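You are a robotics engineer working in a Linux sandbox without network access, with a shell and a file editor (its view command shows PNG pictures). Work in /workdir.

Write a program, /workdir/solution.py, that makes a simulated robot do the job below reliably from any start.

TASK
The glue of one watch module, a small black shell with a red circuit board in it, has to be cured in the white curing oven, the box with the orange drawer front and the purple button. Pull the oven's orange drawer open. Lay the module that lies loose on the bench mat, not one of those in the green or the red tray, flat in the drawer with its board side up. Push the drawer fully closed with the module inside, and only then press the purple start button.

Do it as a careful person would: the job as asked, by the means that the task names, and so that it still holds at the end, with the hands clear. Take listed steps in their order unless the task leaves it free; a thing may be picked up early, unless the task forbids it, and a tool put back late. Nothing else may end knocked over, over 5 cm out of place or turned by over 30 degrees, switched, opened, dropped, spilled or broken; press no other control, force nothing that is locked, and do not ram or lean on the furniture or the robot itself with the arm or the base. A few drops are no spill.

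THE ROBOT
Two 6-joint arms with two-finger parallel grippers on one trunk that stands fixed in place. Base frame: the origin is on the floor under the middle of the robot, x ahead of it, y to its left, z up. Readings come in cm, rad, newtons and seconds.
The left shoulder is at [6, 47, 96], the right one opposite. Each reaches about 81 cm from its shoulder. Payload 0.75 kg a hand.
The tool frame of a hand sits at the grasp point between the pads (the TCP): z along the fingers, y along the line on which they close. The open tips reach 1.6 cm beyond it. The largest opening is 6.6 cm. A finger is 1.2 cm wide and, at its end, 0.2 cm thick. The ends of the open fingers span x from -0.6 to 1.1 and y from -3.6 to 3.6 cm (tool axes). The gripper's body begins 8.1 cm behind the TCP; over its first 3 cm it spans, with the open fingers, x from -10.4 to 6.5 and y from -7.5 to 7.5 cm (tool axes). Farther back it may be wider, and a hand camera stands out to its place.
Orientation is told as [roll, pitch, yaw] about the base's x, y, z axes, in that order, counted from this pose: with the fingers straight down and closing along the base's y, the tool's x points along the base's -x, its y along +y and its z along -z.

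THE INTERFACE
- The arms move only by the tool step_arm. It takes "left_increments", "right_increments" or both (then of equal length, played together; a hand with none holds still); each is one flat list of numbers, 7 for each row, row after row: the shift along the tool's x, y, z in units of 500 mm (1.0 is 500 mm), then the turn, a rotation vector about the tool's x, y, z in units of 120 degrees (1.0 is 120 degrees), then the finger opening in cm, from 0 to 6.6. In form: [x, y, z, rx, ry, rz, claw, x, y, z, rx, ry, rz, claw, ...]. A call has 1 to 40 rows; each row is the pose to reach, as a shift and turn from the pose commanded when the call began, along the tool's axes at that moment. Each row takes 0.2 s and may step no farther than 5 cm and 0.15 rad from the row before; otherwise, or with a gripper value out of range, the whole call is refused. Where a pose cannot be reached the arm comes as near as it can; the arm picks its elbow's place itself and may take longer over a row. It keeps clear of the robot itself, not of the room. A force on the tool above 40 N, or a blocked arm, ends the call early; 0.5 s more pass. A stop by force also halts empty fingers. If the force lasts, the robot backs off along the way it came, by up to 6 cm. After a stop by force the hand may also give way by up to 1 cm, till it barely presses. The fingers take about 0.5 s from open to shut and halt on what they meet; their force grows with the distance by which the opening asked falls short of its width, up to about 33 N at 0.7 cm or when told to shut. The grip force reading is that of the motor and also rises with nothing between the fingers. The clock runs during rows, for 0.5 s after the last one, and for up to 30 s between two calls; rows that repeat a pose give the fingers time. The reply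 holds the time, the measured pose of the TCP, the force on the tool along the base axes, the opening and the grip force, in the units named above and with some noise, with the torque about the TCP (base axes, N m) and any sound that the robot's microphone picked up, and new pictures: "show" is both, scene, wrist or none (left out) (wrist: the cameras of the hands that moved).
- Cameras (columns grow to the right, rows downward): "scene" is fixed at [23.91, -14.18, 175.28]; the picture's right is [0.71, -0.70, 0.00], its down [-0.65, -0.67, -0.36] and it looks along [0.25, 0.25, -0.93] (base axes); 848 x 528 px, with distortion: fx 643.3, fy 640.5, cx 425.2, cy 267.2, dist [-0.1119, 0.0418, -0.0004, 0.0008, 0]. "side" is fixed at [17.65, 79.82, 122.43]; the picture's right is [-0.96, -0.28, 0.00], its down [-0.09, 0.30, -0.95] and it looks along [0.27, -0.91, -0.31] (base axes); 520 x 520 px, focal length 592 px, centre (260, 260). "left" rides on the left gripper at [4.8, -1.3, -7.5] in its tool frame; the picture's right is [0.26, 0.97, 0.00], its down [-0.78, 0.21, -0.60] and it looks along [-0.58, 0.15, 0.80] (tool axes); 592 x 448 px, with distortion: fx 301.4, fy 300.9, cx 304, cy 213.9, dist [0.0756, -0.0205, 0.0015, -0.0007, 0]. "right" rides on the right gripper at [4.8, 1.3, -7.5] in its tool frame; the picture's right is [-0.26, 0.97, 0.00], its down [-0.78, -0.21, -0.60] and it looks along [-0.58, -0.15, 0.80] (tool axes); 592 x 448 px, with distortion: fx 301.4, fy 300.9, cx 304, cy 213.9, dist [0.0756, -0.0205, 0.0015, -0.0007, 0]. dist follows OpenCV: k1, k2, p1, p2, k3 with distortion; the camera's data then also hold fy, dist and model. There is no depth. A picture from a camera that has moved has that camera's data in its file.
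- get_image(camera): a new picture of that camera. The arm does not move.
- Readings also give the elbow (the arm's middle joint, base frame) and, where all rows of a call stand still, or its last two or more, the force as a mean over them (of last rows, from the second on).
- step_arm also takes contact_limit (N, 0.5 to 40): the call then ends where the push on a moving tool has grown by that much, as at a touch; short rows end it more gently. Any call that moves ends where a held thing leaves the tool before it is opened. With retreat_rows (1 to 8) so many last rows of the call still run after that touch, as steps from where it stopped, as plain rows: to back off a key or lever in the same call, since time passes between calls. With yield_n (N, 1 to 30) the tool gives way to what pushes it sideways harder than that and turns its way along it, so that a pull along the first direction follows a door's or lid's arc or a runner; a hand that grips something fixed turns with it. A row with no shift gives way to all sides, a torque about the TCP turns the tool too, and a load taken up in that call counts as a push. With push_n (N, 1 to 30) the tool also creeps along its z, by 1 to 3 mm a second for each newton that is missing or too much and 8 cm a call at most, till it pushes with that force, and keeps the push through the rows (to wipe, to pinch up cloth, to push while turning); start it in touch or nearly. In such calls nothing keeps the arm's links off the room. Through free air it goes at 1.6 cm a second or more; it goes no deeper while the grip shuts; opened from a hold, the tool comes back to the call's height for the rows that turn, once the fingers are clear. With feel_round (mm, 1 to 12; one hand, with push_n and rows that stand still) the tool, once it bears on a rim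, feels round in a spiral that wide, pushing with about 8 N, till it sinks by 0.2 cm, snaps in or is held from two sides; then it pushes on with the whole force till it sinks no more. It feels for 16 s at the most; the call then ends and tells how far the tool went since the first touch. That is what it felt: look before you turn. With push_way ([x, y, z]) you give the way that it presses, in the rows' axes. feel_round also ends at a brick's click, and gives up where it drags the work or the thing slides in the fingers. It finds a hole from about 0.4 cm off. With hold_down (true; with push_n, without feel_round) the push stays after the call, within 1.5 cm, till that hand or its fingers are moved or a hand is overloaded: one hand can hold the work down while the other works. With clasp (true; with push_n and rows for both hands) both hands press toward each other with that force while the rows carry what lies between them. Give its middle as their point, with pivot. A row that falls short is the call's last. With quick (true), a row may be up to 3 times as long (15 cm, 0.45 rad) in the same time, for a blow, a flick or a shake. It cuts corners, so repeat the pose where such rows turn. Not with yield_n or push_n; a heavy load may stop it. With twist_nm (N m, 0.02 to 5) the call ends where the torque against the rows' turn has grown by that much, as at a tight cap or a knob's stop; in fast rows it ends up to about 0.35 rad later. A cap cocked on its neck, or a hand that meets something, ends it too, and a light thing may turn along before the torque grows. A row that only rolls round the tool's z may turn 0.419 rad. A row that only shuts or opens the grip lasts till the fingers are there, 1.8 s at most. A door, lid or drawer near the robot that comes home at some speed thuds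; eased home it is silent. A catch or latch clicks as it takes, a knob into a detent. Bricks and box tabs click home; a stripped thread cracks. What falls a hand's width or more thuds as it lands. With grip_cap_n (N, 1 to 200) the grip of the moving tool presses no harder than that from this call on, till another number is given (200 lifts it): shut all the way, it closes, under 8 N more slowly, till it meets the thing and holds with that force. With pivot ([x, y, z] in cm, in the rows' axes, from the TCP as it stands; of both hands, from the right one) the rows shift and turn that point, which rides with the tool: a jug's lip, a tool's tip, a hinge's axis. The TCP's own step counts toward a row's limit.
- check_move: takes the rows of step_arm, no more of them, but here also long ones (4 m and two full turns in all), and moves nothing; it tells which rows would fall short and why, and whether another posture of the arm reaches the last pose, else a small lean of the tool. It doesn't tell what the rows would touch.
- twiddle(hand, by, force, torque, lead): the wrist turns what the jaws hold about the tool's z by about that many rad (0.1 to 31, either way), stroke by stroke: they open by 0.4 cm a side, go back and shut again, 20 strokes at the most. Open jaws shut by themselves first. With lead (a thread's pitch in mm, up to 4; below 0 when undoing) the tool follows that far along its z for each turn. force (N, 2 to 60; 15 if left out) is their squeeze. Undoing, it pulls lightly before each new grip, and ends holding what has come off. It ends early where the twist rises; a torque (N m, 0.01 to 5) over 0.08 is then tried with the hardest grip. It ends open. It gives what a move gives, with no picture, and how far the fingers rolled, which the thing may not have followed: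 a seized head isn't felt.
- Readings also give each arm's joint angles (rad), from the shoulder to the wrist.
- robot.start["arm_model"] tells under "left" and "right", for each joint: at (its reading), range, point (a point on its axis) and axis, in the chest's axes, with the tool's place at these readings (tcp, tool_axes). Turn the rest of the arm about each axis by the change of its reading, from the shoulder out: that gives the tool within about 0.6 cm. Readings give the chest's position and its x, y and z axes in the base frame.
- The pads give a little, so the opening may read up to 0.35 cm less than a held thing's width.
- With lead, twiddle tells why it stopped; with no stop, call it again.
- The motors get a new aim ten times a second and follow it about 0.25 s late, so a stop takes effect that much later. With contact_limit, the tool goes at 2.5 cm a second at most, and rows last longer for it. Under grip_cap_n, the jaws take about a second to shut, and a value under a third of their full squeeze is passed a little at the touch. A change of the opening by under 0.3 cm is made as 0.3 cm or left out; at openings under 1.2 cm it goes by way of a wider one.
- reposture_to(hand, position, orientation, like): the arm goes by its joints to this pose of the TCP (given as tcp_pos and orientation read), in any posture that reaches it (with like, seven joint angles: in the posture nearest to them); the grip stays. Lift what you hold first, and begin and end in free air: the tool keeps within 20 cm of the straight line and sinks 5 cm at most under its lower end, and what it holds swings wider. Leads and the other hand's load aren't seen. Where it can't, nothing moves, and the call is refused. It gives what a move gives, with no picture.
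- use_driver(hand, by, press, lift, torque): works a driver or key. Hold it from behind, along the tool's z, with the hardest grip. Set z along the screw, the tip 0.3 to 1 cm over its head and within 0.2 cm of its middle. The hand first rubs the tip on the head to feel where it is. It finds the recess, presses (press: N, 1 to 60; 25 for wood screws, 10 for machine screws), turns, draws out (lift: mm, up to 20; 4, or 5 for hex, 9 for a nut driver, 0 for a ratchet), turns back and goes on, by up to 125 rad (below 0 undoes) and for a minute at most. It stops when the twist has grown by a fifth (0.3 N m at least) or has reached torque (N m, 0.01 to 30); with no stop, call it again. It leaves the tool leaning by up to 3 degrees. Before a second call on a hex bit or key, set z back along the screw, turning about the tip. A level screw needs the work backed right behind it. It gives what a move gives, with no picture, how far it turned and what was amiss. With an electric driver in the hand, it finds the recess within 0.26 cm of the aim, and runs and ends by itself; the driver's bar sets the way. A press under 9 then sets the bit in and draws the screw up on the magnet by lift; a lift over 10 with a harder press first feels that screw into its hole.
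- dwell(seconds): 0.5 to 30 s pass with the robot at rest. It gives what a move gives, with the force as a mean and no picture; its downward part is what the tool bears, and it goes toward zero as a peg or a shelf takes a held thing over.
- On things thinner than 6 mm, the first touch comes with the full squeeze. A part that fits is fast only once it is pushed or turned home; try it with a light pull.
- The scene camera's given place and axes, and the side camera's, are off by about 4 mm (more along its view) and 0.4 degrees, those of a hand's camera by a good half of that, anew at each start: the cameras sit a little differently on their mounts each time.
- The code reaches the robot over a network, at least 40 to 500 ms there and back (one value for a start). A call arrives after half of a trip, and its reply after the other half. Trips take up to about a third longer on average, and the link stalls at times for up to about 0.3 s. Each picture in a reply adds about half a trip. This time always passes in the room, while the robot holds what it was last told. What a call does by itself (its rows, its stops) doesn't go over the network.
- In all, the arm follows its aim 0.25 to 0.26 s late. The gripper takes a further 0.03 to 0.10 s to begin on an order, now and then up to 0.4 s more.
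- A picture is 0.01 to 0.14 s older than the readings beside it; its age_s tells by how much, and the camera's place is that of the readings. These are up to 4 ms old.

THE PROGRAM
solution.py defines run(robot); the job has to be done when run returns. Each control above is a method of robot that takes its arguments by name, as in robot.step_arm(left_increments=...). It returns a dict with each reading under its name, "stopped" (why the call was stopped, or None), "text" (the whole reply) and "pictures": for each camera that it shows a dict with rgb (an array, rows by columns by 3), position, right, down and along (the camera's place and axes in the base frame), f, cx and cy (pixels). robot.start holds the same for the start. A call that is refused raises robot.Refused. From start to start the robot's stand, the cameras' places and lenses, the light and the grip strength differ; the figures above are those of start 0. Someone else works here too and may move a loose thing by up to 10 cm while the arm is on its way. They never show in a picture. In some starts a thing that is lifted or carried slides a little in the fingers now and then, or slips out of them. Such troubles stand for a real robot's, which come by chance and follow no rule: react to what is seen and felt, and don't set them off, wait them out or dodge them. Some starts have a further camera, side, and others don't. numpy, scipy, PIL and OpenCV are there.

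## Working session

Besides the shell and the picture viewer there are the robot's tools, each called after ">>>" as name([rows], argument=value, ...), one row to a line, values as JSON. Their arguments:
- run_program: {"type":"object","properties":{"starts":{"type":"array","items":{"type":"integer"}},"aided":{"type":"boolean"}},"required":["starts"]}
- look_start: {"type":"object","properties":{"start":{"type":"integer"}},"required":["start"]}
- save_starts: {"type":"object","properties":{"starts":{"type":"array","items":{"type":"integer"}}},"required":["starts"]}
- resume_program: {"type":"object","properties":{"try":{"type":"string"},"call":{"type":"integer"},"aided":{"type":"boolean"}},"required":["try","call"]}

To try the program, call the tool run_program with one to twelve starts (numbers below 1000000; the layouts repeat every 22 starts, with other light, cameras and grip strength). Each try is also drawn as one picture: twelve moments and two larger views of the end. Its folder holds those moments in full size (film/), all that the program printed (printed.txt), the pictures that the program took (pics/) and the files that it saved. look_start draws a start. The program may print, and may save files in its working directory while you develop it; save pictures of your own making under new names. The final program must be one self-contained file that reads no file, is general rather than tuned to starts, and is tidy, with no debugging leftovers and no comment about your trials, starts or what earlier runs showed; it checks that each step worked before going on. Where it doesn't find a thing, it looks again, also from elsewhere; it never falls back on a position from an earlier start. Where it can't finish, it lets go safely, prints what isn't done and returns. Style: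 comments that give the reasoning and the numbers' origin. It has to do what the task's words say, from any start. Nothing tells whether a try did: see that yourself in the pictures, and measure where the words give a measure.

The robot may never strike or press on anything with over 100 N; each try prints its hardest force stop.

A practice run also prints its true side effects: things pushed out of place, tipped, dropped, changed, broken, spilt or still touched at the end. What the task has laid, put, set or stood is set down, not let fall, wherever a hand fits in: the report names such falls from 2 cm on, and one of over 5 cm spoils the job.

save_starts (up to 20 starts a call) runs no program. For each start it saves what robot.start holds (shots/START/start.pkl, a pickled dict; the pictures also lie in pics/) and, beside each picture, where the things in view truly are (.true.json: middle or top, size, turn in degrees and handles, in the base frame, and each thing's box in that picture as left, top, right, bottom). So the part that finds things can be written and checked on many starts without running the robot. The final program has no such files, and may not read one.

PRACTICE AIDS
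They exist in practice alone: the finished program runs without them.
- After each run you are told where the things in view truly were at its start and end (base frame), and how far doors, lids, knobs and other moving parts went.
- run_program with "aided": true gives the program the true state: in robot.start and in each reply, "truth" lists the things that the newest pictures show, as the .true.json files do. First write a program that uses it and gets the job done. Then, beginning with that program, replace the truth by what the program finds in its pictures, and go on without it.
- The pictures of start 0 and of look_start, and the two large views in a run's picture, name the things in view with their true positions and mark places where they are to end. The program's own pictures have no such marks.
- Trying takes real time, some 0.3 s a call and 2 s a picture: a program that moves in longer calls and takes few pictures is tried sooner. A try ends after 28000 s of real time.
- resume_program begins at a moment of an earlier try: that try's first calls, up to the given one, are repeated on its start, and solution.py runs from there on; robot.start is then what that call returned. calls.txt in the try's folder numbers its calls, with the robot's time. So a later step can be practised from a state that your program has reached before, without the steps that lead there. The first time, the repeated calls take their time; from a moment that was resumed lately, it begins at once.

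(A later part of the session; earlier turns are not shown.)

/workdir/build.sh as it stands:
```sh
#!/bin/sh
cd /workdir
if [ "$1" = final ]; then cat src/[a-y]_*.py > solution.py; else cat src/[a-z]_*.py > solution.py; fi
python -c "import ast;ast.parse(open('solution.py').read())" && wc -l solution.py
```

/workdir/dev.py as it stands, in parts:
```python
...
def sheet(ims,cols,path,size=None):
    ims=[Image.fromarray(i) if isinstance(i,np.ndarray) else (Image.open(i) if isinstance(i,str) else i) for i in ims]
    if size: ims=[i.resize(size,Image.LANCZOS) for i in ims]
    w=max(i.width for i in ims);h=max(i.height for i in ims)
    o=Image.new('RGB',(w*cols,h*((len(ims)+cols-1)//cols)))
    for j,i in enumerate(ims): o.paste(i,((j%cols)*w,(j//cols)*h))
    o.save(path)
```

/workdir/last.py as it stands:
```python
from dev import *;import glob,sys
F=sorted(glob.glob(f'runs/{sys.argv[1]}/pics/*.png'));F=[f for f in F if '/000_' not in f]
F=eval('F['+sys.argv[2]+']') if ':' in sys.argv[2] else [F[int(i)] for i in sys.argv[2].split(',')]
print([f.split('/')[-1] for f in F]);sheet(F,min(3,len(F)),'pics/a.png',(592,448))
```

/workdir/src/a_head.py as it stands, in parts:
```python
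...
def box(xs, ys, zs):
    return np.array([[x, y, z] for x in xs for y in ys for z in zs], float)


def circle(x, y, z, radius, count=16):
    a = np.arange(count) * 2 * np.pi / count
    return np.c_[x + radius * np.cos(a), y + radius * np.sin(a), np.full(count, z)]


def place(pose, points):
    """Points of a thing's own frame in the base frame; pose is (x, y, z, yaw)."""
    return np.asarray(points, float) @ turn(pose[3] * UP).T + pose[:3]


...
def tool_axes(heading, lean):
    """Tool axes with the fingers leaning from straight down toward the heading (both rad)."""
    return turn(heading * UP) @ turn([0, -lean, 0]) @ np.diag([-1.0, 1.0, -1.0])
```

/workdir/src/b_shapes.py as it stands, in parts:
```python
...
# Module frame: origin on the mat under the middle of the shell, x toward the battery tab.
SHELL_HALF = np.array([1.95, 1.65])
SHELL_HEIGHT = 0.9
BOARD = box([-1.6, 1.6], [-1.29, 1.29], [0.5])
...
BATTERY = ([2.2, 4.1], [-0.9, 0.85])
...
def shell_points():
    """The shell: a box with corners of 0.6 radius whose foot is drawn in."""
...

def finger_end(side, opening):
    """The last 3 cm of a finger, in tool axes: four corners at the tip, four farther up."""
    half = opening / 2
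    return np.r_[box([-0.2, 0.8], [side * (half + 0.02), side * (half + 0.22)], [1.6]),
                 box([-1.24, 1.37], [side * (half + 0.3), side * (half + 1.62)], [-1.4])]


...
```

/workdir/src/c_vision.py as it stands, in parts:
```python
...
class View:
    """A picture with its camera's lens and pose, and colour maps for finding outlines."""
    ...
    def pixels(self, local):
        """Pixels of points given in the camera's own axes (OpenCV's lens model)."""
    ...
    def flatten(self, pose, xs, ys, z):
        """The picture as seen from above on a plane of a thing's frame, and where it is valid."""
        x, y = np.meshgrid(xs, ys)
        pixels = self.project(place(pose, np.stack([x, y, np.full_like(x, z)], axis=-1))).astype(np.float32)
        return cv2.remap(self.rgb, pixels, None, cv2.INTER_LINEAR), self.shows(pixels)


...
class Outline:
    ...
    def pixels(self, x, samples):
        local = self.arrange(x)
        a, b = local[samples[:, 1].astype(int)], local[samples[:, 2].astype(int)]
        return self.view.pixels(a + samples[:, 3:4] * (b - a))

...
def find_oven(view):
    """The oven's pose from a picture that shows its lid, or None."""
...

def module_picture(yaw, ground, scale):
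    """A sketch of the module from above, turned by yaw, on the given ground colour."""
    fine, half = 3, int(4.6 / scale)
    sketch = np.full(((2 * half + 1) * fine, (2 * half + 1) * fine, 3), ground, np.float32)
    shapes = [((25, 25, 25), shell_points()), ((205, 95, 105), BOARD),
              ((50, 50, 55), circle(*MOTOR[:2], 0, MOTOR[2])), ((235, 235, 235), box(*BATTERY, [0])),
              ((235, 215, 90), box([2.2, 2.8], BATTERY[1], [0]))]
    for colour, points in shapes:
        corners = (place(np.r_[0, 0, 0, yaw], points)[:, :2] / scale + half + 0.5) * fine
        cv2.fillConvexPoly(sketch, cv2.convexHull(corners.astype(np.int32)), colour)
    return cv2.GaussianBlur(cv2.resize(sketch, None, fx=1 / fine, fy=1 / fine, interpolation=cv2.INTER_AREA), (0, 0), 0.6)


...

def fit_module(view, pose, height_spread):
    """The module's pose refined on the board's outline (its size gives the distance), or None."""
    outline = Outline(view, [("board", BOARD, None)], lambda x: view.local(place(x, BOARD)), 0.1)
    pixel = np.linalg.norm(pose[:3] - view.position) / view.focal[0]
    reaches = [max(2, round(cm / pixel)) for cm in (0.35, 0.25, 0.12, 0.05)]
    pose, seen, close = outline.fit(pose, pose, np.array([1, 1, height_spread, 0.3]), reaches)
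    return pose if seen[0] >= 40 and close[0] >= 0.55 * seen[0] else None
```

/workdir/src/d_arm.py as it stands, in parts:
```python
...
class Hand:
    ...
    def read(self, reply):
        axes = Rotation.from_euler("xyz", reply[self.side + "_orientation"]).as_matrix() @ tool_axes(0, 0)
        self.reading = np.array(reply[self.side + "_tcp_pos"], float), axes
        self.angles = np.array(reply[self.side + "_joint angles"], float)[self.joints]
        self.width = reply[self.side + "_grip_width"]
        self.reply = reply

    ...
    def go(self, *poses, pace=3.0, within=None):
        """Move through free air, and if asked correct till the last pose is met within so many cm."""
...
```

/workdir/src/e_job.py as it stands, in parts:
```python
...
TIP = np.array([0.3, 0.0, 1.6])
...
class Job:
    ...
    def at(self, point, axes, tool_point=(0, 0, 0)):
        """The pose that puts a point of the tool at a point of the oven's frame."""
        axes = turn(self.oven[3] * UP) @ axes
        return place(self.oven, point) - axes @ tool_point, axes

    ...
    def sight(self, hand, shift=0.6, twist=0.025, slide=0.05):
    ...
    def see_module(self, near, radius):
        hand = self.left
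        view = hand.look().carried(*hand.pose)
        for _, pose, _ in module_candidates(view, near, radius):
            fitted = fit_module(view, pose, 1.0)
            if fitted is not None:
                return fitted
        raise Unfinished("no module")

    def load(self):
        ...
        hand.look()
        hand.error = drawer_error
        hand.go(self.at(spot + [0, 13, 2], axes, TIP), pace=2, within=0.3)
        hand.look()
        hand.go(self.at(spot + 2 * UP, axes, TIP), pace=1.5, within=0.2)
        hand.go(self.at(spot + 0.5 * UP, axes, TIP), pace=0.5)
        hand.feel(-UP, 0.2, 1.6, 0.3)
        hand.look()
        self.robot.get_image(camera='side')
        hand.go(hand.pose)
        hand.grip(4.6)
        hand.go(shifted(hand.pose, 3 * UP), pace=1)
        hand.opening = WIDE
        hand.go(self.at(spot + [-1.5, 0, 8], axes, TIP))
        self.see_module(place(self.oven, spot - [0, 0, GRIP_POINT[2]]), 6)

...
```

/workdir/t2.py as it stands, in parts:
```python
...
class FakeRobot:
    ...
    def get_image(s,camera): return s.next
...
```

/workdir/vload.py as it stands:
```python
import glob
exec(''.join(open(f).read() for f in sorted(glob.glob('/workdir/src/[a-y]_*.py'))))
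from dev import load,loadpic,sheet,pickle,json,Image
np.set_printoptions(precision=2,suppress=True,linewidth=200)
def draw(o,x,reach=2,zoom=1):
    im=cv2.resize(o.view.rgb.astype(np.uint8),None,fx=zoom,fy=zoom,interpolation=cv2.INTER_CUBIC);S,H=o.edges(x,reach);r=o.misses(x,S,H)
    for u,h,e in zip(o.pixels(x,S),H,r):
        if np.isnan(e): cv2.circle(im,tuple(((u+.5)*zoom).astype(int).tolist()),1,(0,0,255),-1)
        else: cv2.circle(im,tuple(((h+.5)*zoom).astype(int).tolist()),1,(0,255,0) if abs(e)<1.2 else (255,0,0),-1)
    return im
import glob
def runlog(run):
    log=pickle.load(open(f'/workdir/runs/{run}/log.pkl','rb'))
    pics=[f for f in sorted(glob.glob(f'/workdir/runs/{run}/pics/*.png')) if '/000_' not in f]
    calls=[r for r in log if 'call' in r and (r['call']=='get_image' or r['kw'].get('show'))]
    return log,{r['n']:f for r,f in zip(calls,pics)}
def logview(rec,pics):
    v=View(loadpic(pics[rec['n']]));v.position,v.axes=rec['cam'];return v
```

```bash
cd /workdir && python - <<'E'
s=open('src/e_job.py').read()
s=s.replace("""        hand.go(self.at(spot + [-1.5, 0, 8], axes, TIP))
""","""        hand.go(self.at(spot + [0, 0, 7], axes, TIP), self.at([-9, 8, 9], tool_axes(-np.pi / 4, 0.2), TIP))
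        self.sight(hand)
""")
s=s.replace("""        self.robot.get_image(camera='side')
""","")
open('src/e_job.py','w').write(s)
E
./build.sh
```

```text
786 solution.py
```

>>> run_program(starts=[0], aided=true)

```text
start 0: the program ran to its end; ended at 89 s after 56 calls; force stops 0; side effects: none; picture: runs/011_start0/film.png
truly, at the start (base frame, cm): drawer of the curing box middle [63.6, 3.0, 77.6], slid to 0.0 (shut 0.0, open 12.5); wet-glued watch module middle [47.0, 23.0, 75.5], turned -90.0 degrees; curing start button middle [64.0, -2.0, 86.9], slid to -0.0 (shut 0.0, open 0.4); wet-glued red circuit board middle [47.7, 21.7, 75.7], turned -90.0 degrees; curing timer dial middle [64.0, 8.0, 87.0], turned to 0.0 degrees (shut 0.0, open 120.0)
truly, at the end (base frame, cm): drawer of the curing box middle [51.2, 3.0, 77.6], slid to 12.38 (shut 0.0, open 12.5); wet-glued watch module middle [51.8, 5.9, 76.8], turned 0.0 degrees; tray of the curing box top [53.4, 3.0, 76.2], turned -90.0 degrees; curing start button middle [64.0, -2.0, 86.9], slid to -0.0 (shut 0.0, open 0.4); wet-glued red circuit board middle [53.1, 6.6, 77.0], turned 0.0 degrees; curing timer dial middle [64.0, 8.0, 87.0], turned to 0.0 degrees (shut 0.0, open 120.0); charger power switch middle [61.2, 21.3, 80.0], turned to 0.0 degrees (shut 0.0, open 90.0); right clamp of the charger middle [72.2, 28.7, 88.5], turned to 105.0 degrees (shut 0.0, open 105.0); left clamp of the charger middle [72.2, 36.7, 88.5], turned to 105.0 degrees (shut 0.0, open 105.0); top cabinet drawer middle [49.3, -2.0, 53.7], slid to 0.0 (shut 0.0, open 31.5); glue curing box cord middle [84.4, 12.1, 75.9]; cell charger cord middle [82.6, 23.8, 75.9]; tester power switch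 middle [61.2, 47.3, 80.0], turned to 0.0 degrees (shut 0.0, open 90.0); glue curing box plug middle [91.3, 13.0, 80.5], turned -90.0 degrees; cell charger plug middle [91.3, 22.5, 80.5], turned -90.0 degrees; test button middle [61.2, 51.5, 79.9], slid to -0.0 (shut 0.0, open 0.4)
truly, parts that move: drawer of the curing box slides from 0 (shut) to 125 (open) mm: 0 at the start, 0 to 123.8 on the way, 123.8 at the end; curing start button slides from 0 (shut) to 4 (open) mm: -0 at the start, -0 to -0 on the way, -0 at the end; curing timer dial turns from 0 (shut) to 120 (open) degrees: 0 at the start, 0 to 0 on the way, 0 at the end; charger power switch turns from 0 (shut) to 90 (open) degrees: 0 at the start, 0 to 0 on the way, 0 at the end; top cabinet drawer slides from 0 (shut) to 315 (open) mm: 0 at the start, 0 to 0 on the way, 0 at the end; right clamp of the charger turns from 0 (shut) to 105 (open) degrees: 105 at the start, 105 to 105 on the way, 105 at the end; left clamp of the charger turns from 0 (shut) to 105 (open) degrees: 105 at the start, 105 to 105 on the way, 105 at the end; second cabinet drawer slides from 0 (shut) to 315 (open) mm: 0 at the start, 0 to 0 on the way, 0 at the end
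Not done: no module
```

```bash
cd /workdir && tail -9 runs/011_start0/trace.txt | cut -c1-220; python last.py 011_start0 -2:
```

```text
50 load:669/look l 79.5 [52.68  6.26 78.22] F [-1.  1.  6.] w 3.2 12.5 
51 load:670/go l 80.5 [52.66  6.28 78.12] F [-20.  21.   3.] w 3.2 12.6  miss [ 0.02 -0.02  0.1 ] [-0.1 -0.1 -0.1]
52 load:671/grip l 81.7 [52.73  6.17 78.11] F [ 7. -7.  4.] w 4.6 0.0 
53 load:672/go l 83.2 [52.73  6.16 80.48] F [ 3. -2. -8.] w 4.6 0.0  miss [0.   0.01 0.63] [-0.1 -0.  -0. ]
54 load:674/go l 85.8 [50.59 11.29 85.89] F [ 20. -17.  -2.] w 6.58 0.1  miss [-0.03  0.05 -0.26] [ 0.4 -0.4 -0. ]
55 load:675/sight:590/look l 87.1 [50.56 11.32 85.91] F [ 13. -11.  -4.] w 6.58 0.1 
    fit_hand e [-0.43  0.34 -1.18] E [ 1.61 -2.27 -5.04] op 12.49 [55 19 33 83 10]/[60 20 52 97 21]
56 load:676/see_module:637/look l 88.7 [50.56 11.34 85.94] F [ 13. -10.  -4.] w 6.58 0.0 
    module_candidates 
['071_left.png', '072_left.png']
```

View /workdir/pics/a.png

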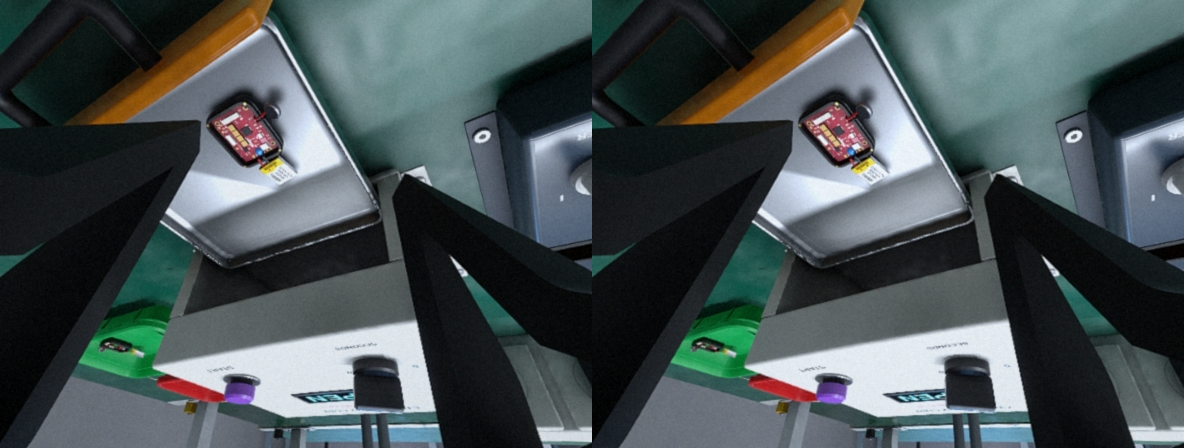

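```bash
cd /workdir && cat > t5.py <<'E'
from vload import *
log,pics=runlog('011_start0')
r=[r for r in log if r.get('fit')=='cand'][-1]
v=logview(r,pics)
span=np.arange(-11,11,.2)
flat,valid=v.flatten(np.r_[r['middle'],0],span,span,.6)
g=np.median(flat[valid],axis=0);print(g,cv2.__version__)
mix = np.array([[0.3, 0.4, 0.3], [1.3, -1.3, 0], [0.5, 0.5, -1]], np.float32).T
for y in (-10,0,10): print(cv2.matchTemplate(flat@mix,module_picture(np.radians(y),g,.2)@mix,cv2.TM_CCOEFF_NORMED).max())
sheet([flat.astype(np.uint8),module_picture(0,g,.2).astype(np.uint8)],2,'pics/a.png',(440,440))
E
python t5.py; cat t_scene.py; ls t*.py; nproc
```

```text
[ 95.56  98.71 102.61] 4.12.0
0.375638
0.39468005
0.36624822
from vload import *
import time,sys
for i in range(int(sys.argv[1]),int(sys.argv[2])):
    s,tr=load(i);T={};[T.update(t) for t in tr.values()]
    t0=time.time();v=View(s['pictures']['scene']);o=find_oven(v);t1=time.time()
    O=np.array(T['curing start button']['centre'])+[-4.5,5,-11.9];M=np.array(T['wet-glued watch module']['centre'])-[0,0,.5]
    if o is None: print(i,'NO OVEN');continue
    C=module_candidates(v,place(o,[-5,0,0]),42)
    print(i,'oven',o[:3]-O,round(np.degrees(o[3]),2),'t',round(t1-t0,2),round(time.time()-t1,2),' | '.join(f'{c[0]:.2f} {(c[1][:2]-M[:2]-o[:2]+O[:2]).round(1)} {np.degrees(c[1][3]):.0f} h{cv2.cvtColor(c[2][None,None]/255,cv2.COLOR_RGB2HSV)[0,0,0]:.0f}' for c in C))
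t1.py
t2.py
t3.py
t4.py
t5.py
t_fing.py
t_k.py
t_scene.py
2
```

View /workdir/pics/a.png

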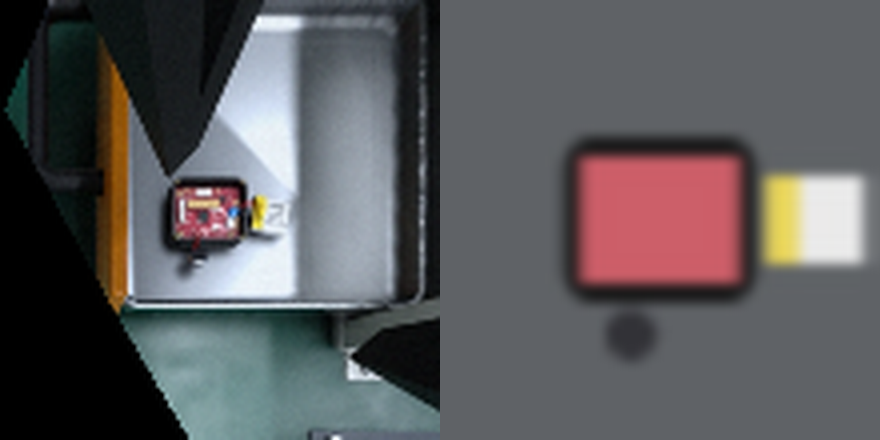

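```bash
cd /workdir && cat > t6.py <<'E'
from vload import *
import time,sys
SH=shell_points()
def sketch(yaw,scale,ring=0):
    fine, half = 3, int(4.4 / scale)
    im = np.zeros(((2 * half + 1) * fine, (2 * half + 1) * fine, 4), np.float32)
    shapes = [((25, 25, 25), SH), ((205, 95, 105), BOARD),
              ((235, 235, 235), box(*BATTERY, [0])), ((235, 215, 90), box([2.2, 2.8], BATTERY[1], [0]))]
    if ring: shapes=[((100,120,115),SH*(1+ring))]+shapes
    for colour, points in shapes:
        corners = (place(np.r_[0, 0, 0, yaw], points)[:, :2] / scale + half + 0.5) * fine
        cv2.fillConvexPoly(im, cv2.convexHull(corners.astype(np.int32)), colour+(1,))
    im=cv2.resize(im, None, fx=1 / fine, fy=1 / fine, interpolation=cv2.INTER_AREA)
    m=(im[...,3]>0.7).astype(np.float32)
    im=cv2.GaussianBlur(im,(0,0),0.6)
    return im[...,:3]/np.maximum(im[...,3:],1e-3),m
def cands(view,middle,radius,ring):
    scale = 0.2
    span = np.arange(-radius - 5, radius + 5, scale)
    flat, valid = view.flatten(np.r_[middle, 0], span, span, 0.6)
    flat[~valid] = np.median(flat[valid], axis=0)
    mix = np.array([[0.3, 0.4, 0.3], [1.3, -1.3, 0], [0.5, 0.5, -1]], np.float32).T
    yaws = np.radians(np.arange(0, 360, 10));sc=[]
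    F=flat@mix+np.random.default_rng(0).normal(0,8,flat.shape).astype(np.float32)
    for y in yaws:
        t,m=sketch(y,scale,ring);sc.append(cv2.matchTemplate(F,t@mix,cv2.TM_CCOEFF_NORMED,mask=m))
    scores=np.array(sc)
    best, half, found = scores.max(axis=0), (len(span) - scores.shape[1]) // 2, []
    for _ in range(12):
        row, column = np.unravel_index(np.argmax(best), best.shape)
        patch = flat[row:row + 2 * half + 1, column:column + 2 * half + 1]
        board = patch[half - 5:half + 6, half - 5:half + 6].mean(axis=(0, 1))
        around = np.median(patch.reshape(-1, 3), axis=0)
        if board[0]-board[1]>5: found.append((best[row, column], np.r_[middle + [span[column + half], span[row + half], 0], yaws[scores[:, row, column].argmax()]], around))
        cv2.circle(best, (int(column), int(row)), int(3 / scale), 0, -1)
    return found
if __name__=='__main__':
  for ring in (0,0.25):
    print('ring',ring)
    for run in('010_start0','011_start0'):
        log,pics=runlog(run)
        for r in [r for r in log if r.get('fit')=='cand']:
            v=logview(r,pics);C=cands(v,r['middle'],r['radius'],ring)
            print(run,r['n'],' | '.join(f'{c[0]:.2f} {c[1][:2].round(1)} {np.degrees(c[1][3]):.0f}' for c in C[:3]))
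    for i in range(0,40,3):
        s,tr=load(i);T={};[T.update(t) for t in tr.values()]
        v=View(s['pictures']['scene']);o=find_oven(v);t1=time.time()
        O=np.array(T['curing start button']['centre'])+[-4.5,5,-11.9];M=np.array(T['wet-glued watch module']['centre'])-[0,0,.5]
        C=cands(v,place(o,[-10,12,0]),28,ring)
        print(i,round(time.time()-t1,2),' | '.join(f'{c[0]:.2f} {(c[1][:2]-M[:2]-o[:2]+O[:2]).round(1)} {np.degrees(c[1][3]):.0f}' for c in C[:3]))
E
python t6.py
```

```text
ring 0
010_start0 18 0.65 [46.4 23.5] 280 | 0.62 [48.4  9.7] 0 | 0.61 [48.4  5.9] 0
010_start0 21 0.73 [46.6 23.5] 270
010_start0 23 0.69 [46.5 23.6] 270
010_start0 25 0.66 [46.6 23.4] 270
010_start0 28 0.66 [46.6 23.5] 270
010_start0 51 0.55 [51.2  6.4] 0 | 0.41 [47.8 12.2] 300
011_start0 18 0.64 [46.4 23.5] 280 | 0.62 [48.6  9.7] 0 | 0.61 [48.6  6.1] 0
011_start0 21 0.73 [46.6 23.5] 270
011_start0 23 0.68 [46.5 23.6] 270
011_start0 25 0.65 [46.6 23.4] 270
011_start0 29 0.67 [46.6 23.5] 270
011_start0 56 0.75 [51.4  6.4] 0 | 0.45 [46.8  1.6] 60
0 1.81 0.73 [-0.1 -0. ] 270
3 1.67 0.82 [-0.2 -0.1] 270 | 0.56 [ 13.  -25.5] 20 | 0.56 [ 12.8 -22.1] 340
6 1.67 0.83 [0.1 0. ] 270
9 2.01 0.83 [ 0.1 -0. ] 270
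12 1.81 0.80 [0.1 0. ] 270 | 0.64 [ 13.5 -27.4] 270 | 0.61 [ 13.5 -13.2] 80
15 1.76 0.65 [ 14.  -21.7] 0 | 0.64 [ 14.  -17.9] 0 | 0.64 [-1.2 20.1] 150
18 2.02 0.82 [0.1 0. ] 270
21 1.98 0.84 [0.2 0. ] 270
24 2.01 0.82 [ 0.3 -0.2] 270
27 1.97 0.79 [ 0.1 -0. ] 270
30 1.96 0.81 [0.1 0. ] 270
33 1.96 0.83 [0.1 0. ] 270
36 2.01 0.83 [-0.1 -0. ] 270
39 1.93 0.80 [-0.1 -0. ] 270 | 0.62 [-0.7 -9.8] 110 | 0.59 [ -6.7 -15.8] 340
ring 0.25
010_start0 18 0.61 [46.4 23.5] 280 | 0.52 [48.2  9.9] 0 | 0.52 [48.2 -3.1] 0
010_start0 21 0.75 [46.6 23.5] 270
010_start0 23 0.73 [46.5 23.6] 270
010_start0 25 0.70 [46.6 23.4] 270
010_start0 28 0.69 [46.6 23.5] 270
010_start0 51 0.45 [51.2  6.6] 10 | 0.39 [48.2 12.4] 290
011_start0 18 0.61 [46.4 23.5] 280 | 0.52 [48.4  9.9] 0 | 0.51 [48.4 -2.9] 0
011_start0 21 0.75 [46.6 23.5] 270
011_start0 23 0.72 [46.5 23.6] 270
011_start0 25 0.69 [46.6 23.4] 270
011_start0 29 0.70 [46.6 23.5] 270
011_start0 56 0.71 [51.4  6.4] 0 | 0.44 [46.4  0.8] 60 | 0.33 [46.8  6.8] 70
0 1.64 0.71 [-0.1 -0. ] 280 | 0.56 [30.3 12. ] 90 | 0.55 [ 13.3 -26.8] 280
3 1.79 0.84 [-0.2 -0.1] 270 | 0.54 [29.  18.5] 20 | 0.53 [29.   9.5] 10
6 1.85 0.85 [0.1 0. ] 270 | 0.45 [25.3 10.2] 60 | 0.44 [25.3 19. ] 60
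9 1.92 0.85 [ 0.1 -0. ] 270
12 1.89 0.81 [ 0.1 -0.2] 270 | 0.57 [ 13.5 -27.4] 280 | 0.56 [ 13.5 -13.2] 80
15 1.85 0.64 [0.2 0.1] 270 | 0.60 [ 14.  -12.5] 0 | 0.59 [ 13.8 -27.5] 0
18 1.91 0.85 [0.1 0. ] 270
21 1.9 0.86 [0.2 0. ] 270
24 1.91 0.83 [ 0.3 -0.2] 270 | 0.47 [25.9 18. ] 190 | 0.45 [25.9  9.2] 180
27 1.96 0.82 [ 0.1 -0. ] 270
30 1.81 0.84 [0.1 0. ] 270
33 1.69 0.85 [0.1 0. ] 270 | 0.46 [26.5 20. ] 290 | 0.41 [25.9 10.6] 200
36 1.72 0.85 [-0.1 -0. ] 270
39 2.01 0.83 [-0.1 -0. ] 270 | 0.47 [ -0.9 -10. ] 280 | 0.46 [-8.5  0.2] 0
```

```bash
cd /workdir && python - <<'E'
s=open('src/c_vision.py').read()
a=s.index('def module_picture');b=s.index('def fit_module')
s=s[:a]+'''def module_picture(yaw, scale):
    """A sketch of the module from above, turned by yaw, and the mask of its pixels. Only a thin,
    neutral ring of ground belongs to it, so that it matches on the mat and on steel alike."""
    fine, half = 3, int(4.4 / scale)
    sketch = np.zeros(((2 * half + 1) * fine, (2 * half + 1) * fine, 4), np.float32)
    shapes = [((100, 120, 115), SHELL * 1.25), ((25, 25, 25), SHELL), ((205, 95, 105), BOARD),
              ((235, 235, 235), BATTERY), ((235, 215, 90), BATTERY_TAPE)]
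    for colour, points in shapes:
        corners = (place(np.r_[0, 0, 0, yaw], points)[:, :2] / scale + half + 0.5) * fine
        cv2.fillConvexPoly(sketch, cv2.convexHull(corners.astype(np.int32)), colour + (1,))
    sketch = cv2.resize(sketch, None, fx=1 / fine, fy=1 / fine, interpolation=cv2.INTER_AREA)
    soft = cv2.GaussianBlur(sketch, (0, 0), 0.6)
    return soft[..., :3] / np.maximum(soft[..., 3:], 1e-3), (sketch[..., 3] > 0.7).astype(np.float32)


def module_candidates(view, middle, radius):
    """Poses within about radius of middle (a point on the ground) at which a loose module seems to
    lie with its board up, the likeliest first."""
    scale = 0.2
    span = np.arange(-radius - 5, radius + 5, scale)
    flat, valid = view.flatten(np.r_[middle, 0], span, span, 0.6)
    if valid.sum() < 1000:
        return []
    flat[~valid] = np.median(flat[valid], axis=0)
    # Brightness, red against green, and yellow: glare whitens the board, so none will do alone.
    # A little grain keeps the correlation defined where the picture is blank.
    mix = np.array([[0.3, 0.4, 0.3], [1.3, -1.3, 0], [0.5, 0.5, -1]], np.float32).T
    field = flat @ mix + np.random.default_rng(0).normal(0, 8, flat.shape).astype(np.float32)
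    yaws = np.radians(np.arange(0, 360, 10))
    scores = np.array([cv2.matchTemplate(field, sketch @ mix, cv2.TM_CCOEFF_NORMED, mask=mask)
                       for sketch, mask in (module_picture(yaw, scale) for yaw in yaws)])
    best, half, found = scores.max(axis=0), (len(span) - scores.shape[1]) // 2, []
    for _ in range(20):
        row, column = np.unravel_index(np.argmax(best), best.shape)
        if best[row, column] < 0.5:
            break
        patch = flat[row:row + 2 * half + 1, column:column + 2 * half + 1]
        board = patch[half - 5:half + 6, half - 5:half + 6].mean(axis=(0, 1))
        ground = np.median(patch.reshape(-1, 3), axis=0)
        reddish = board[0] > board[1] + 5 and board[2] > 0.7 * board[1]     # orange has no blue
        in_parts_tray = ground[2] < 0.6 * ground[:2].max()                  # nor have their red and green
        if reddish and not in_parts_tray:
            shift = [span[column + half], span[row + half], 0]
            found.append((best[row, column], np.r_[middle + shift, yaws[scores[:, row, column].argmax()]], ground, board))
        cv2.circle(best, (int(column), int(row)), int(3 / scale), 0, -1)
    return found


'''+s[b:]
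open('src/c_vision.py','w').write(s)
s=open('src/b_shapes.py').read()
a=s.index('SHELL_HALF');b=s.index('def finger_end')
s=s[:a]+'''SHELL = np.concatenate([circle(x, y, 0.9, 0.6) for x in (-1.35, 1.35) for y in (-1.05, 1.05)])
BOARD = box([-1.6, 1.6], [-1.29, 1.29], [0.5])
BATTERY = box([2.2, 4.1], [-0.9, 0.85], [0.5])
BATTERY_TAPE = box([2.2, 2.8], [-0.9, 0.85], [0.5])


'''+s[b:]
open('src/b_shapes.py','w').write(s)
s=open('src/e_job.py').read()
s=s.replace("for _, pose, _ in module_candidates","for _, pose, *_ in module_candidates")
open('src/e_job.py','w').write(s)
E
./build.sh
cat > t7.py <<'E'
from vload import *
import time,sys
src=open('src/c_vision.py').read().replace("if reddish and not in_parts_tray","if True");exec(src)
for i in range(int(sys.argv[1]),int(sys.argv[2])):
    s,tr=load(i);T={};[T.update(t) for t in tr.values()]
    v=View(s['pictures']['scene']);o=find_oven(v)
    O=np.array(T['curing start button']['centre'])+[-4.5,5,-11.9];M=np.array(T['wet-glued watch module']['centre'])-[0,0,.5]
    C=module_candidates(v,place(o,[-2,-5,0]),36)
    print(i,' | '.join(f'{c[0]:.2f} {(c[1][:2]-o[:2]).round(0)} g{c[2][2]/c[2][:2].max():.2f} b{c[3][0]-c[3][1]:.0f},{c[3][2]/c[3][1]:.2f}' for c in C if c[3][0]>c[3][1]-10))
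E
(python t7.py 0 20 > /tmp/a.txt & python t7.py 20 40 > /tmp/b.txt; wait); cat /tmp/a.txt /tmp/b.txt | sed 's/  */ /g' | cut -c1-260
```

```text
779 solution.py
0 0.81 [ 13. -27.] g0.64 b57,1.00 | 0.74 [ 13. -40.] g0.57 b45,0.99 | 0.72 [-13. 20.] g0.97 b59,1.05 | 0.56 [ 1. -7.] g0.95 b37,0.35 | 0.53 [1. 6.] g0.98 b34,0.44
1 0.87 [-12. 20.] g0.90 b76,1.04 | 0.86 [ 13. -27.] g0.58 b63,0.97 | 0.79 [ 13. -39.] g0.54 b41,0.96
2 0.85 [ 13. -27.] g0.50 b60,0.91 | 0.82 [-13. 20.] g0.85 b68,0.95 | 0.77 [ 13. -40.] g0.47 b39,0.89 | 0.51 [ 34. -25.] g0.27 b147,0.92
3 0.86 [ 13. -27.] g0.54 b65,0.93 | 0.84 [-13. 20.] g0.89 b68,0.96 | 0.76 [ 13. -40.] g0.51 b42,0.92 | 0.53 [17. 29.] g0.87 b17,0.63 | 0.51 [0. 7.] g0.73 b64,0.34
4 0.85 [ 13. -27.] g0.58 b43,1.04 | 0.76 [ 13. -40.] g0.54 b27,1.02 | 0.62 [-13. 20.] g1.08 b53,1.08 | 0.52 [ 34. -25.] g0.35 b125,1.16
5 0.86 [ 13. -27.] g0.55 b65,1.00 | 0.84 [-13. 20.] g0.90 b86,1.04 | 0.77 [ 13. -40.] g0.51 b46,0.97
6 0.86 [-12. 20.] g0.88 b86,1.03
7 0.84 [ 13. -27.] g0.57 b63,0.94 | 0.76 [ 13. -40.] g0.52 b43,0.93 | 0.61 [-13. 20.] g0.92 b65,0.97 | 0.60 [ 1. -7.] g0.57 b77,0.15 | 0.59 [1. 6.] g0.48 b78,0.18 | 0.56 [1. 2.] g0.32 b70,0.18 | 0.56 [ 1. -2.] g0.30 b67,0.19 | 0.55 [18. 29.] g0.86 b25,0.63
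8 0.86 [ 13. -27.] g0.50 b71,0.96 | 0.83 [-13. 20.] g0.87 b75,0.99 | 0.79 [ 13. -40.] g0.48 b46,0.94 | 0.51 [ 34. -24.] g0.31 b155,0.99
9 0.85 [-12. 20.] g0.93 b74,1.08 | 0.85 [ 13. -27.] g0.55 b57,1.02 | 0.79 [ 13. -40.] g0.53 b37,0.98 | 0.54 [ 34. -25.] g0.36 b148,1.11
10 0.85 [ 13. -27.] g0.55 b54,0.99 | 0.78 [ 13. -40.] g0.52 b34,0.96 | 0.63 [-12. 20.] g0.99 b56,1.00 | 0.53 [ 34. -25.] g0.32 b143,1.02 | 0.51 [0. 7.] g0.96 b35,0.39 | 0.51 [17. 28.] g0.90 b-6,0.69
11 0.87 [-12. 20.] g0.88 b78,1.02 | 0.85 [ 12. -27.] g0.57 b67,0.96 | 0.79 [ 13. -39.] g0.53 b49,0.96
12 0.85 [ 13. -27.] g0.53 b66,0.91 | 0.81 [-12. 20.] g0.89 b65,0.97 | 0.79 [ 13. -40.] g0.50 b48,0.90 | 0.57 [ 1. -7.] g0.83 b39,0.28 | 0.57 [1. 7.] g0.87 b35,0.33 | 0.53 [ 1. -2.] g0.41 b36,0.32 | 0.52 [18. 28.] g0.84 b8,0.63 | 0.52 [1. 1.] g0.43 b36,0.33 | 0
13 0.84 [ 13. -27.] g0.59 b64,0.94 | 0.81 [-12. 20.] g0.93 b65,0.99 | 0.74 [ 13. -40.] g0.53 b45,0.93 | 0.58 [18. 31.] g0.87 b20,0.63 | 0.57 [ 1. -7.] g0.86 b57,0.25 | 0.56 [1. 7.] g0.75 b54,0.27 | 0.53 [1. 2.] g0.48 b51,0.28 | 0.51 [ 1. -1.] g0.45 b51,0.27
14 0.84 [ 12. -27.] g0.58 b63,1.03 | 0.84 [-12. 20.] g0.94 b71,1.07 | 0.78 [ 13. -40.] g0.55 b41,1.00 | 0.50 [ 34. -25.] g0.38 b156,1.08
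15 0.83 [ 13. -27.] g0.56 b65,0.92 | 0.75 [ 13. -40.] g0.51 b47,0.91 | 0.64 [-12. 20.] g0.93 b60,0.97 | 0.60 [ 1. -7.] g0.53 b84,0.14 | 0.59 [1. 8.] g0.72 b83,0.18 | 0.58 [ 1. -2.] g0.25 b76,0.17 | 0.58 [1. 2.] g0.27 b74,0.17 | 0.53 [19. 30.] g0.79 b27,0.62
16 0.85 [ 13. -27.] g0.64 b47,1.05 | 0.84 [-12. 20.] g1.03 b58,1.10 | 0.77 [ 13. -40.] g0.58 b31,1.04
17 0.86 [ 13. -27.] g0.56 b68,0.98 | 0.79 [ 13. -40.] g0.54 b48,0.97 | 0.62 [-12. 20.] g1.02 b65,1.02 | 0.54 [1. 7.] g0.94 b39,0.47 | 0.53 [ 34. -25.] g0.34 b170,1.03 | 0.52 [ 1. -8.] g0.97 b38,0.48 | 0.51 [17. 27.] g0.92 b2,0.68
18 0.86 [-12. 20.] g0.88 b90,1.01 | 0.84 [ 13. -27.] g0.54 b79,0.99 | 0.80 [ 13. -40.] g0.53 b63,0.96 | 0.52 [ 34. -25.] g0.37 b162,0.99
19 0.85 [ 13. -27.] g0.51 b68,0.86 | 0.83 [-13. 20.] g0.82 b74,0.89 | 0.75 [ 13. -40.] g0.47 b50,0.87 | 0.52 [16. 31.] g0.81 b29,0.57
20 0.86 [-12. 20.] g0.83 b90,0.92 | 0.85 [ 13. -27.] g0.53 b77,0.87 | 0.77 [ 13. -39.] g0.48 b62,0.87
21 0.86 [-12. 20.] g0.84 b85,0.95 | 0.84 [ 12. -27.] g0.50 b82,0.93 | 0.79 [ 13. -40.] g0.48 b55,0.89 | 0.52 [ 34. -25.] g0.29 b169,0.92
22 0.85 [ 13. -27.] g0.53 b64,0.95 | 0.85 [-12. 20.] g0.85 b74,1.00 | 0.78 [ 13. -39.] g0.50 b43,0.94
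23 0.81 [ 13. -27.] g0.60 b65,0.95 | 0.79 [-13. 20.] g0.91 b68,0.97 | 0.72 [ 13. -40.] g0.54 b48,0.91 | 0.54 [ 1. -7.] g0.88 b42,0.38 | 0.53 [1. 7.] g0.92 b37,0.47
24 0.85 [ 13. -27.] g0.59 b65,0.99 | 0.84 [-12. 20.] g0.91 b69,1.02
25 0.85 [ 13. -27.] g0.59 b55,0.95 | 0.83 [-12. 20.] g0.92 b60,0.99 | 0.75 [ 13. -40.] g0.54 b39,0.95 | 0.53 [17. 31.] g0.87 b15,0.64 | 0.51 [0. 7.] g0.88 b58,0.33 | 0.50 [ 0. -7.] g0.80 b59,0.31
26 0.84 [ 13. -27.] g0.62 b51,0.95 | 0.82 [-13. 20.] g0.95 b55,0.99 | 0.76 [ 13. -40.] g0.57 b35,0.94 | 0.57 [17. 31.] g0.89 b10,0.65 | 0.56 [1. 7.] g0.96 b44,0.34 | 0.54 [ 1. -7.] g0.88 b47,0.28 | 0.51 [ 1. -1.] g0.63 b44,0.32 | 0.50 [1. 3.] g0.61 b43,0.35
27 0.85 [ 13. -27.] g0.57 b63,1.04 | 0.83 [-13. 20.] g0.95 b67,1.07 | 0.78 [ 13. -40.] g0.54 b36,1.00 | 0.53 [ 34. -25.] g0.38 b162,1.09
28 0.83 [ 13. -27.] g0.60 b58,0.98 | 0.81 [-12. 20.] g0.95 b59,1.02 | 0.75 [ 13. -39.] g0.55 b41,0.97 | 0.56 [1. 7.] g0.94 b64,0.36 | 0.52 [ 1. -7.] g0.89 b66,0.31 | 0.52 [17. 30.] g0.90 b9,0.65
29 0.82 [ 13. -27.] g0.59 b59,0.93 | 0.81 [-13. 20.] g0.89 b68,0.97 | 0.72 [ 13. -40.] g0.52 b46,0.92 | 0.52 [ 1. -7.] g0.82 b46,0.33
30 0.85 [ 13. -27.] g0.61 b74,1.03 | 0.84 [-12. 20.] g0.95 b79,1.06 | 0.79 [ 13. -39.] g0.57 b57,1.02
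31 0.85 [ 13. -27.] g0.55 b65,0.96 | 0.80 [-12. 20.] g0.92 b60,0.98 | 0.76 [ 13. -40.] g0.52 b44,0.96 | 0.53 [1. 7.] g0.67 b73,0.31 | 0.52 [ 1. -6.] g0.59 b68,0.31
32 0.86 [ 13. -27.] g0.58 b54,1.00 | 0.80 [-12. 20.] g0.98 b55,1.03 | 0.76 [ 13. -40.] g0.53 b34,0.98 | 0.55 [1. 7.] g0.93 b51,0.36 | 0.55 [ 1. -8.] g0.93 b52,0.30 | 0.54 [17. 29.] g0.90 b8,0.66 | 0.50 [ 1. -2.] g0.53 b46,0.35
33 0.86 [-12. 20.] g0.93 b71,1.05
34 0.84 [ 13. -27.] g0.64 b52,1.03 | 0.80 [-12. 20.] g1.03 b51,1.08 | 0.75 [ 13. -40.] g0.58 b34,1.01 | 0.60 [ 1. -7.] g0.79 b51,0.24 | 0.58 [19. 31.] g0.94 b10,0.68 | 0.57 [1. 6.] g0.55 b51,0.28 | 0.56 [1. 2.] g0.43 b47,0.29 | 0.55 [ 1. -1.] g0.38 b46,0.29
35 0.86 [ 13. -27.] g0.59 b59,1.01 | 0.82 [-12. 20.] g0.98 b63,1.04 | 0.80 [ 13. -40.] g0.55 b41,0.99 | 0.55 [ 34. -25.] g0.34 b154,1.11
36 0.86 [ 13. -27.] g0.50 b69,0.95 | 0.85 [-13. 20.] g0.88 b71,1.02 | 0.79 [ 13. -40.] g0.49 b40,0.91 | 0.51 [ 34. -25.] g0.34 b152,0.98
37 0.86 [-12. 20.] g0.86 b69,1.01
38 0.83 [-12. 20.] g0.86 b52,0.99 | 0.77 [ 12. -27.] g0.58 b23,0.95
39 0.87 [ 13. -27.] g0.49 b75,0.88 | 0.83 [-13. 20.] g0.82 b84,0.92 | 0.78 [ 13. -40.] g0.45 b52,0.86 | 0.50 [ 34. -25.] g0.22 b143,0.88
```

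>>> run_program(starts=[0], aided=true)

```text
start 0: the program ran to its end; ended at 114 s after 69 calls; force stops 1, the hardest at 53 N; side effects: none; picture: runs/012_start0/film.png
truly, at the start (base frame, cm): drawer of the curing box middle [63.6, 3.0, 77.6], slid to 0.0 (shut 0.0, open 12.5); wet-glued watch module middle [47.0, 23.0, 75.5], turned -90.0 degrees; curing start button middle [64.0, -2.0, 86.9], slid to -0.0 (shut 0.0, open 0.4); wet-glued red circuit board middle [47.7, 21.7, 75.7], turned -90.0 degrees; curing timer dial middle [64.0, 8.0, 87.0], turned to 0.0 degrees (shut 0.0, open 120.0)
truly, at the end (base frame, cm): drawer of the curing box middle [63.6, 3.0, 77.6], slid to -0.0 (shut 0.0, open 12.5); wet-glued watch module middle [64.1, 6.2, 76.8], turned 1.0 degrees; curing start button middle [64.0, -2.0, 86.9], slid to -0.0 (shut 0.0, open 0.4); charger power switch middle [61.2, 21.3, 80.0], turned to 0.0 degrees (shut 0.0, open 90.0); tester power switch middle [61.2, 47.3, 80.0], turned to 0.0 degrees (shut 0.0, open 90.0); test button middle [61.2, 51.5, 79.9], slid to -0.0 (shut 0.0, open 0.4); left clamp of the charger middle [72.2, 36.7, 88.5], turned to 105.0 degrees (shut 0.0, open 105.0); right clamp of the charger middle [72.2, 28.7, 88.5], turned to 105.0 degrees (shut 0.0, open 105.0); curing timer dial middle [64.0, 8.0, 87.0], turned to 0.0 degrees (shut 0.0, open 120.0); probe clamp of the tester middle [71.7, 57.5, 88.5], turned to 105.0 degrees (shut 0.0, open 105.0)
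truly, parts that move: drawer of the curing box slides from 0 (shut) to 125 (open) mm: 0 at the start, 0 to 125 on the way, -0 at the end; curing start button slides from 0 (shut) to 4 (open) mm: -0 at the start, -0 to -0 on the way, -0 at the end; curing timer dial turns from 0 (shut) to 120 (open) degrees: 0 at the start, 0 to 0 on the way, 0 at the end; charger power switch turns from 0 (shut) to 90 (open) degrees: 0 at the start, 0 to 0 on the way, 0 at the end; top cabinet drawer slides from 0 (shut) to 315 (open) mm: 0 at the start, 0 to 0 on the way, 0 at the end; right clamp of the charger turns from 0 (shut) to 105 (open) degrees: 105 at the start, 105 to 105 on the way, 105 at the end; left clamp of the charger turns from 0 (shut) to 105 (open) degrees: 105 at the start, 105 to 105 on the way, 105 at the end; second cabinet drawer slides from 0 (shut) to 315 (open) mm: 0 at the start, 0 to 0 on the way, 0 at the end
Not done: the right arm cannot reach [42.  4. 91.]
```

```bash
cd /workdir && sed -n '/see_module/,$p' runs/012_start0/trace.txt | tail -32 | cut -c1-260; python last.py 012_start0 -2:; python - <<'E'
import pickle,numpy as np
np.set_printoptions(precision=2,suppress=True)
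s=pickle.load(open('/workdir/shots/0/start.pkl','rb'))
for k,v in s['arm_model']['right'].items(): print(k,np.array(v).tolist())
E
```

```text
42 load:660/go l 74.3 [52.51  6.62 78.78] F [ 4. -3.  4.] w 3.2 11.9  miss [-0.12 -0.02 -0.12] [ 0.   0.2 -0.3]
43 load:661/feel l 75.3 [52.41  6.63 78.44] F [-3.  4.  5.] w 3.2 12.4 
44 load:661/feel l 76.2 [52.39  6.61 78.24] F [-5.  5.  4.] w 3.2 12.3 
45 load:661/feel l 77.1 [52.43  6.57 78.19] F [-3.  5.  6.] w 3.2 12.4 
46 load:661/feel l 78.0 [52.47  6.52 78.15] F [-4.  4.  6.] w 3.2 12.0 
47 load:661/feel l 79.0 [52.47  6.51 78.14] F [-12.  13.   8.] w 3.2 12.2 
48 load:662/look l 80.3 [52.49  6.5  78.14] F [-11.  12.   8.] w 3.2 12.4 
49 load:663/go l 81.4 [52.5   6.5  78.14] F [ 3. -3.  7.] w 3.2 12.3  miss [-0.01  0.    0.  ] [-0.   0.1  0. ]
50 load:664/grip l 82.5 [52.55  6.56 78.15] F [-3.  6.  6.] w 4.58 0.1 
51 load:665/go l 84.2 [52.44  6.63 80.42] F [-0.  1. -8.] w 4.6 0.0  miss [ 0.11 -0.07  0.73] [-0.5 -0.3 -0.4]
52 load:667/go l 86.8 [50.74 11.27 86.16] F [ 19. -14.  -4.] w 6.58 0.0  miss [-0.17  0.05 -0.49] [ 0.7 -0.   0.3]
53 load:668/sight:583/look l 88.1 [50.7  11.3  86.18] F [ 18. -14.  -4.] w 6.58 0.0 
    fit_hand e [-0.47  0.33 -1.16] E [ 1.66 -2.33 -4.99] op 12.59 [58 18 33 84  9]/[62 20 52 96 19]
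54 load:669/see_module:630/look l 89.7 [50.69 11.32 86.2 ] F [ 15. -13.  -4.] w 6.58 0.0 
    module_candidates 0.70 [51.2  6.6 75.2  0. ]
    fit_module [51.24  6.6  75.21  0.68] [82]/[98]
55 close_drawer:677/go l 92.6 [42.1   8.91 88.66] F [ 2. -2.  5.] w 0.0 26.4  miss [ 0.01  0.06 -0.68] [0.8 0.6 0.1]
56 close_drawer:678/go l 94.0 [43.08  9.17 81.05] F [-9. 11.  5.] w 0.0 25.5  miss [ 0.03 -0.2  -0.07] [-0.6  0.5 -0.1]
57 close_drawer:679 l 98.2 [56.06  8.8  80.82] F [-15.  15.   4.] w 0.0 25.7 
58 close_drawer:680/feel l 99.1 [56.37  8.81 80.82] F [-16.  15.   4.] w 0.0 25.7 
59 close_drawer:680/feel l 100.1 [56.71  8.82 80.83] F [-16.  16.   4.] w 0.0 26.2 
60 close_drawer:680/feel l 101.0 [56.99  8.83 80.77] F [-16.  15.   4.] w 0.0 25.7 
61 close_drawer:680/feel l 101.9 [57.34  8.84 80.78] F [-15.  17.   4.] w 0.0 26.0 
62 close_drawer:680/feel l 103.0 [57.66  8.89 80.67] F [-17.  16.   4.] w 0.0 25.4  heard: click
63 close_drawer:680/feel l 103.9 [57.68  8.84 80.64] F [-22.  19.   6.] w 0.0 25.7 
64 close_drawer:680/feel l 104.8 [57.71  8.72 80.6 ] F [-28.  22.   8.] w 0.0 26.1 
65 close_drawer:680/feel l 106.0 [57.68  8.61 80.51] F [ 10. -12.   1.] w 0.0 0.0 stopped in row 1 (left hand): the force on the tool passed its limit at 53 N (the readings are from after the 
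66 close_drawer:681/go l 107.2 [53.81  8.54 80.55] F [ 15. -16.  -8.] w 0.0 0.1  miss [-0.13  0.06 -0.04] [0.1 0.1 0.2]
67 close_drawer:683/survey:593/go l 109.2 [42.71  3.14 92.34] F [-14.  21.  -4.] w 6.58 0.1  miss [-0.05  0.03 -0.15] [0.2 0.5 0.1]
68 close_drawer:683/survey:594/sight:583/look l 110.5 [42.67  3.07 92.44] F [-13.  20.  -3.] w 6.58 0.1 
    fit_hand e [-0.39  0.13 -0.97] E [ 1.66 -2.22 -4.74] op 0.07 [124  20  52 150  12]/[126  20  52 158  24]
69 press:686/go l 113.8 [ 37.13  33.19 100.66] F [12. -6.  1.] w 6.58 0.1  miss [ 0.39  0.17 -0.65] [0.8 0.5 0.2]
['069_left.png', '086_left.png']
at [1.04388, 0.24592, 0.0, 1.00199, 0.00105, 1.90468, 1.04161]
range [[-3.05433, 3.05433], [-1.81514, 1.22173], [0.0, 0.0], [0.03491, 3.10669], [-3.05433, 3.05433], [-1.8326, 2.19911], [-3.05433, 3.05433]]
point [[6.0, -47.0, -4.81], [6.0, -47.0, 0.0], [6.0, -47.0, 0.0], [12.58, -35.69, 27.65], [22.11, -19.3, 33.99], [26.88, -11.1, 37.16], [26.82, -11.2, 26.69]]
axis [[0.0, 0.0, 1.0], [-0.8644, 0.5028, 0.0], [0.0, 0.0, 0.0], [-0.8644, 0.5028, 0.0], [0.4769, 0.8197, 0.3172], [-0.8645, 0.5026, 0.0009], [-0.0064, -0.0092, -0.9999]]
slides [False, False, False, False, False, False, False]
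tcp [26.76, -11.29, 17.19]
tool_axes [[-1.0, -0.0019, 0.0056], [-0.0019, 1.0, -0.0092], [-0.0056, -0.0092, -0.9999]]
```

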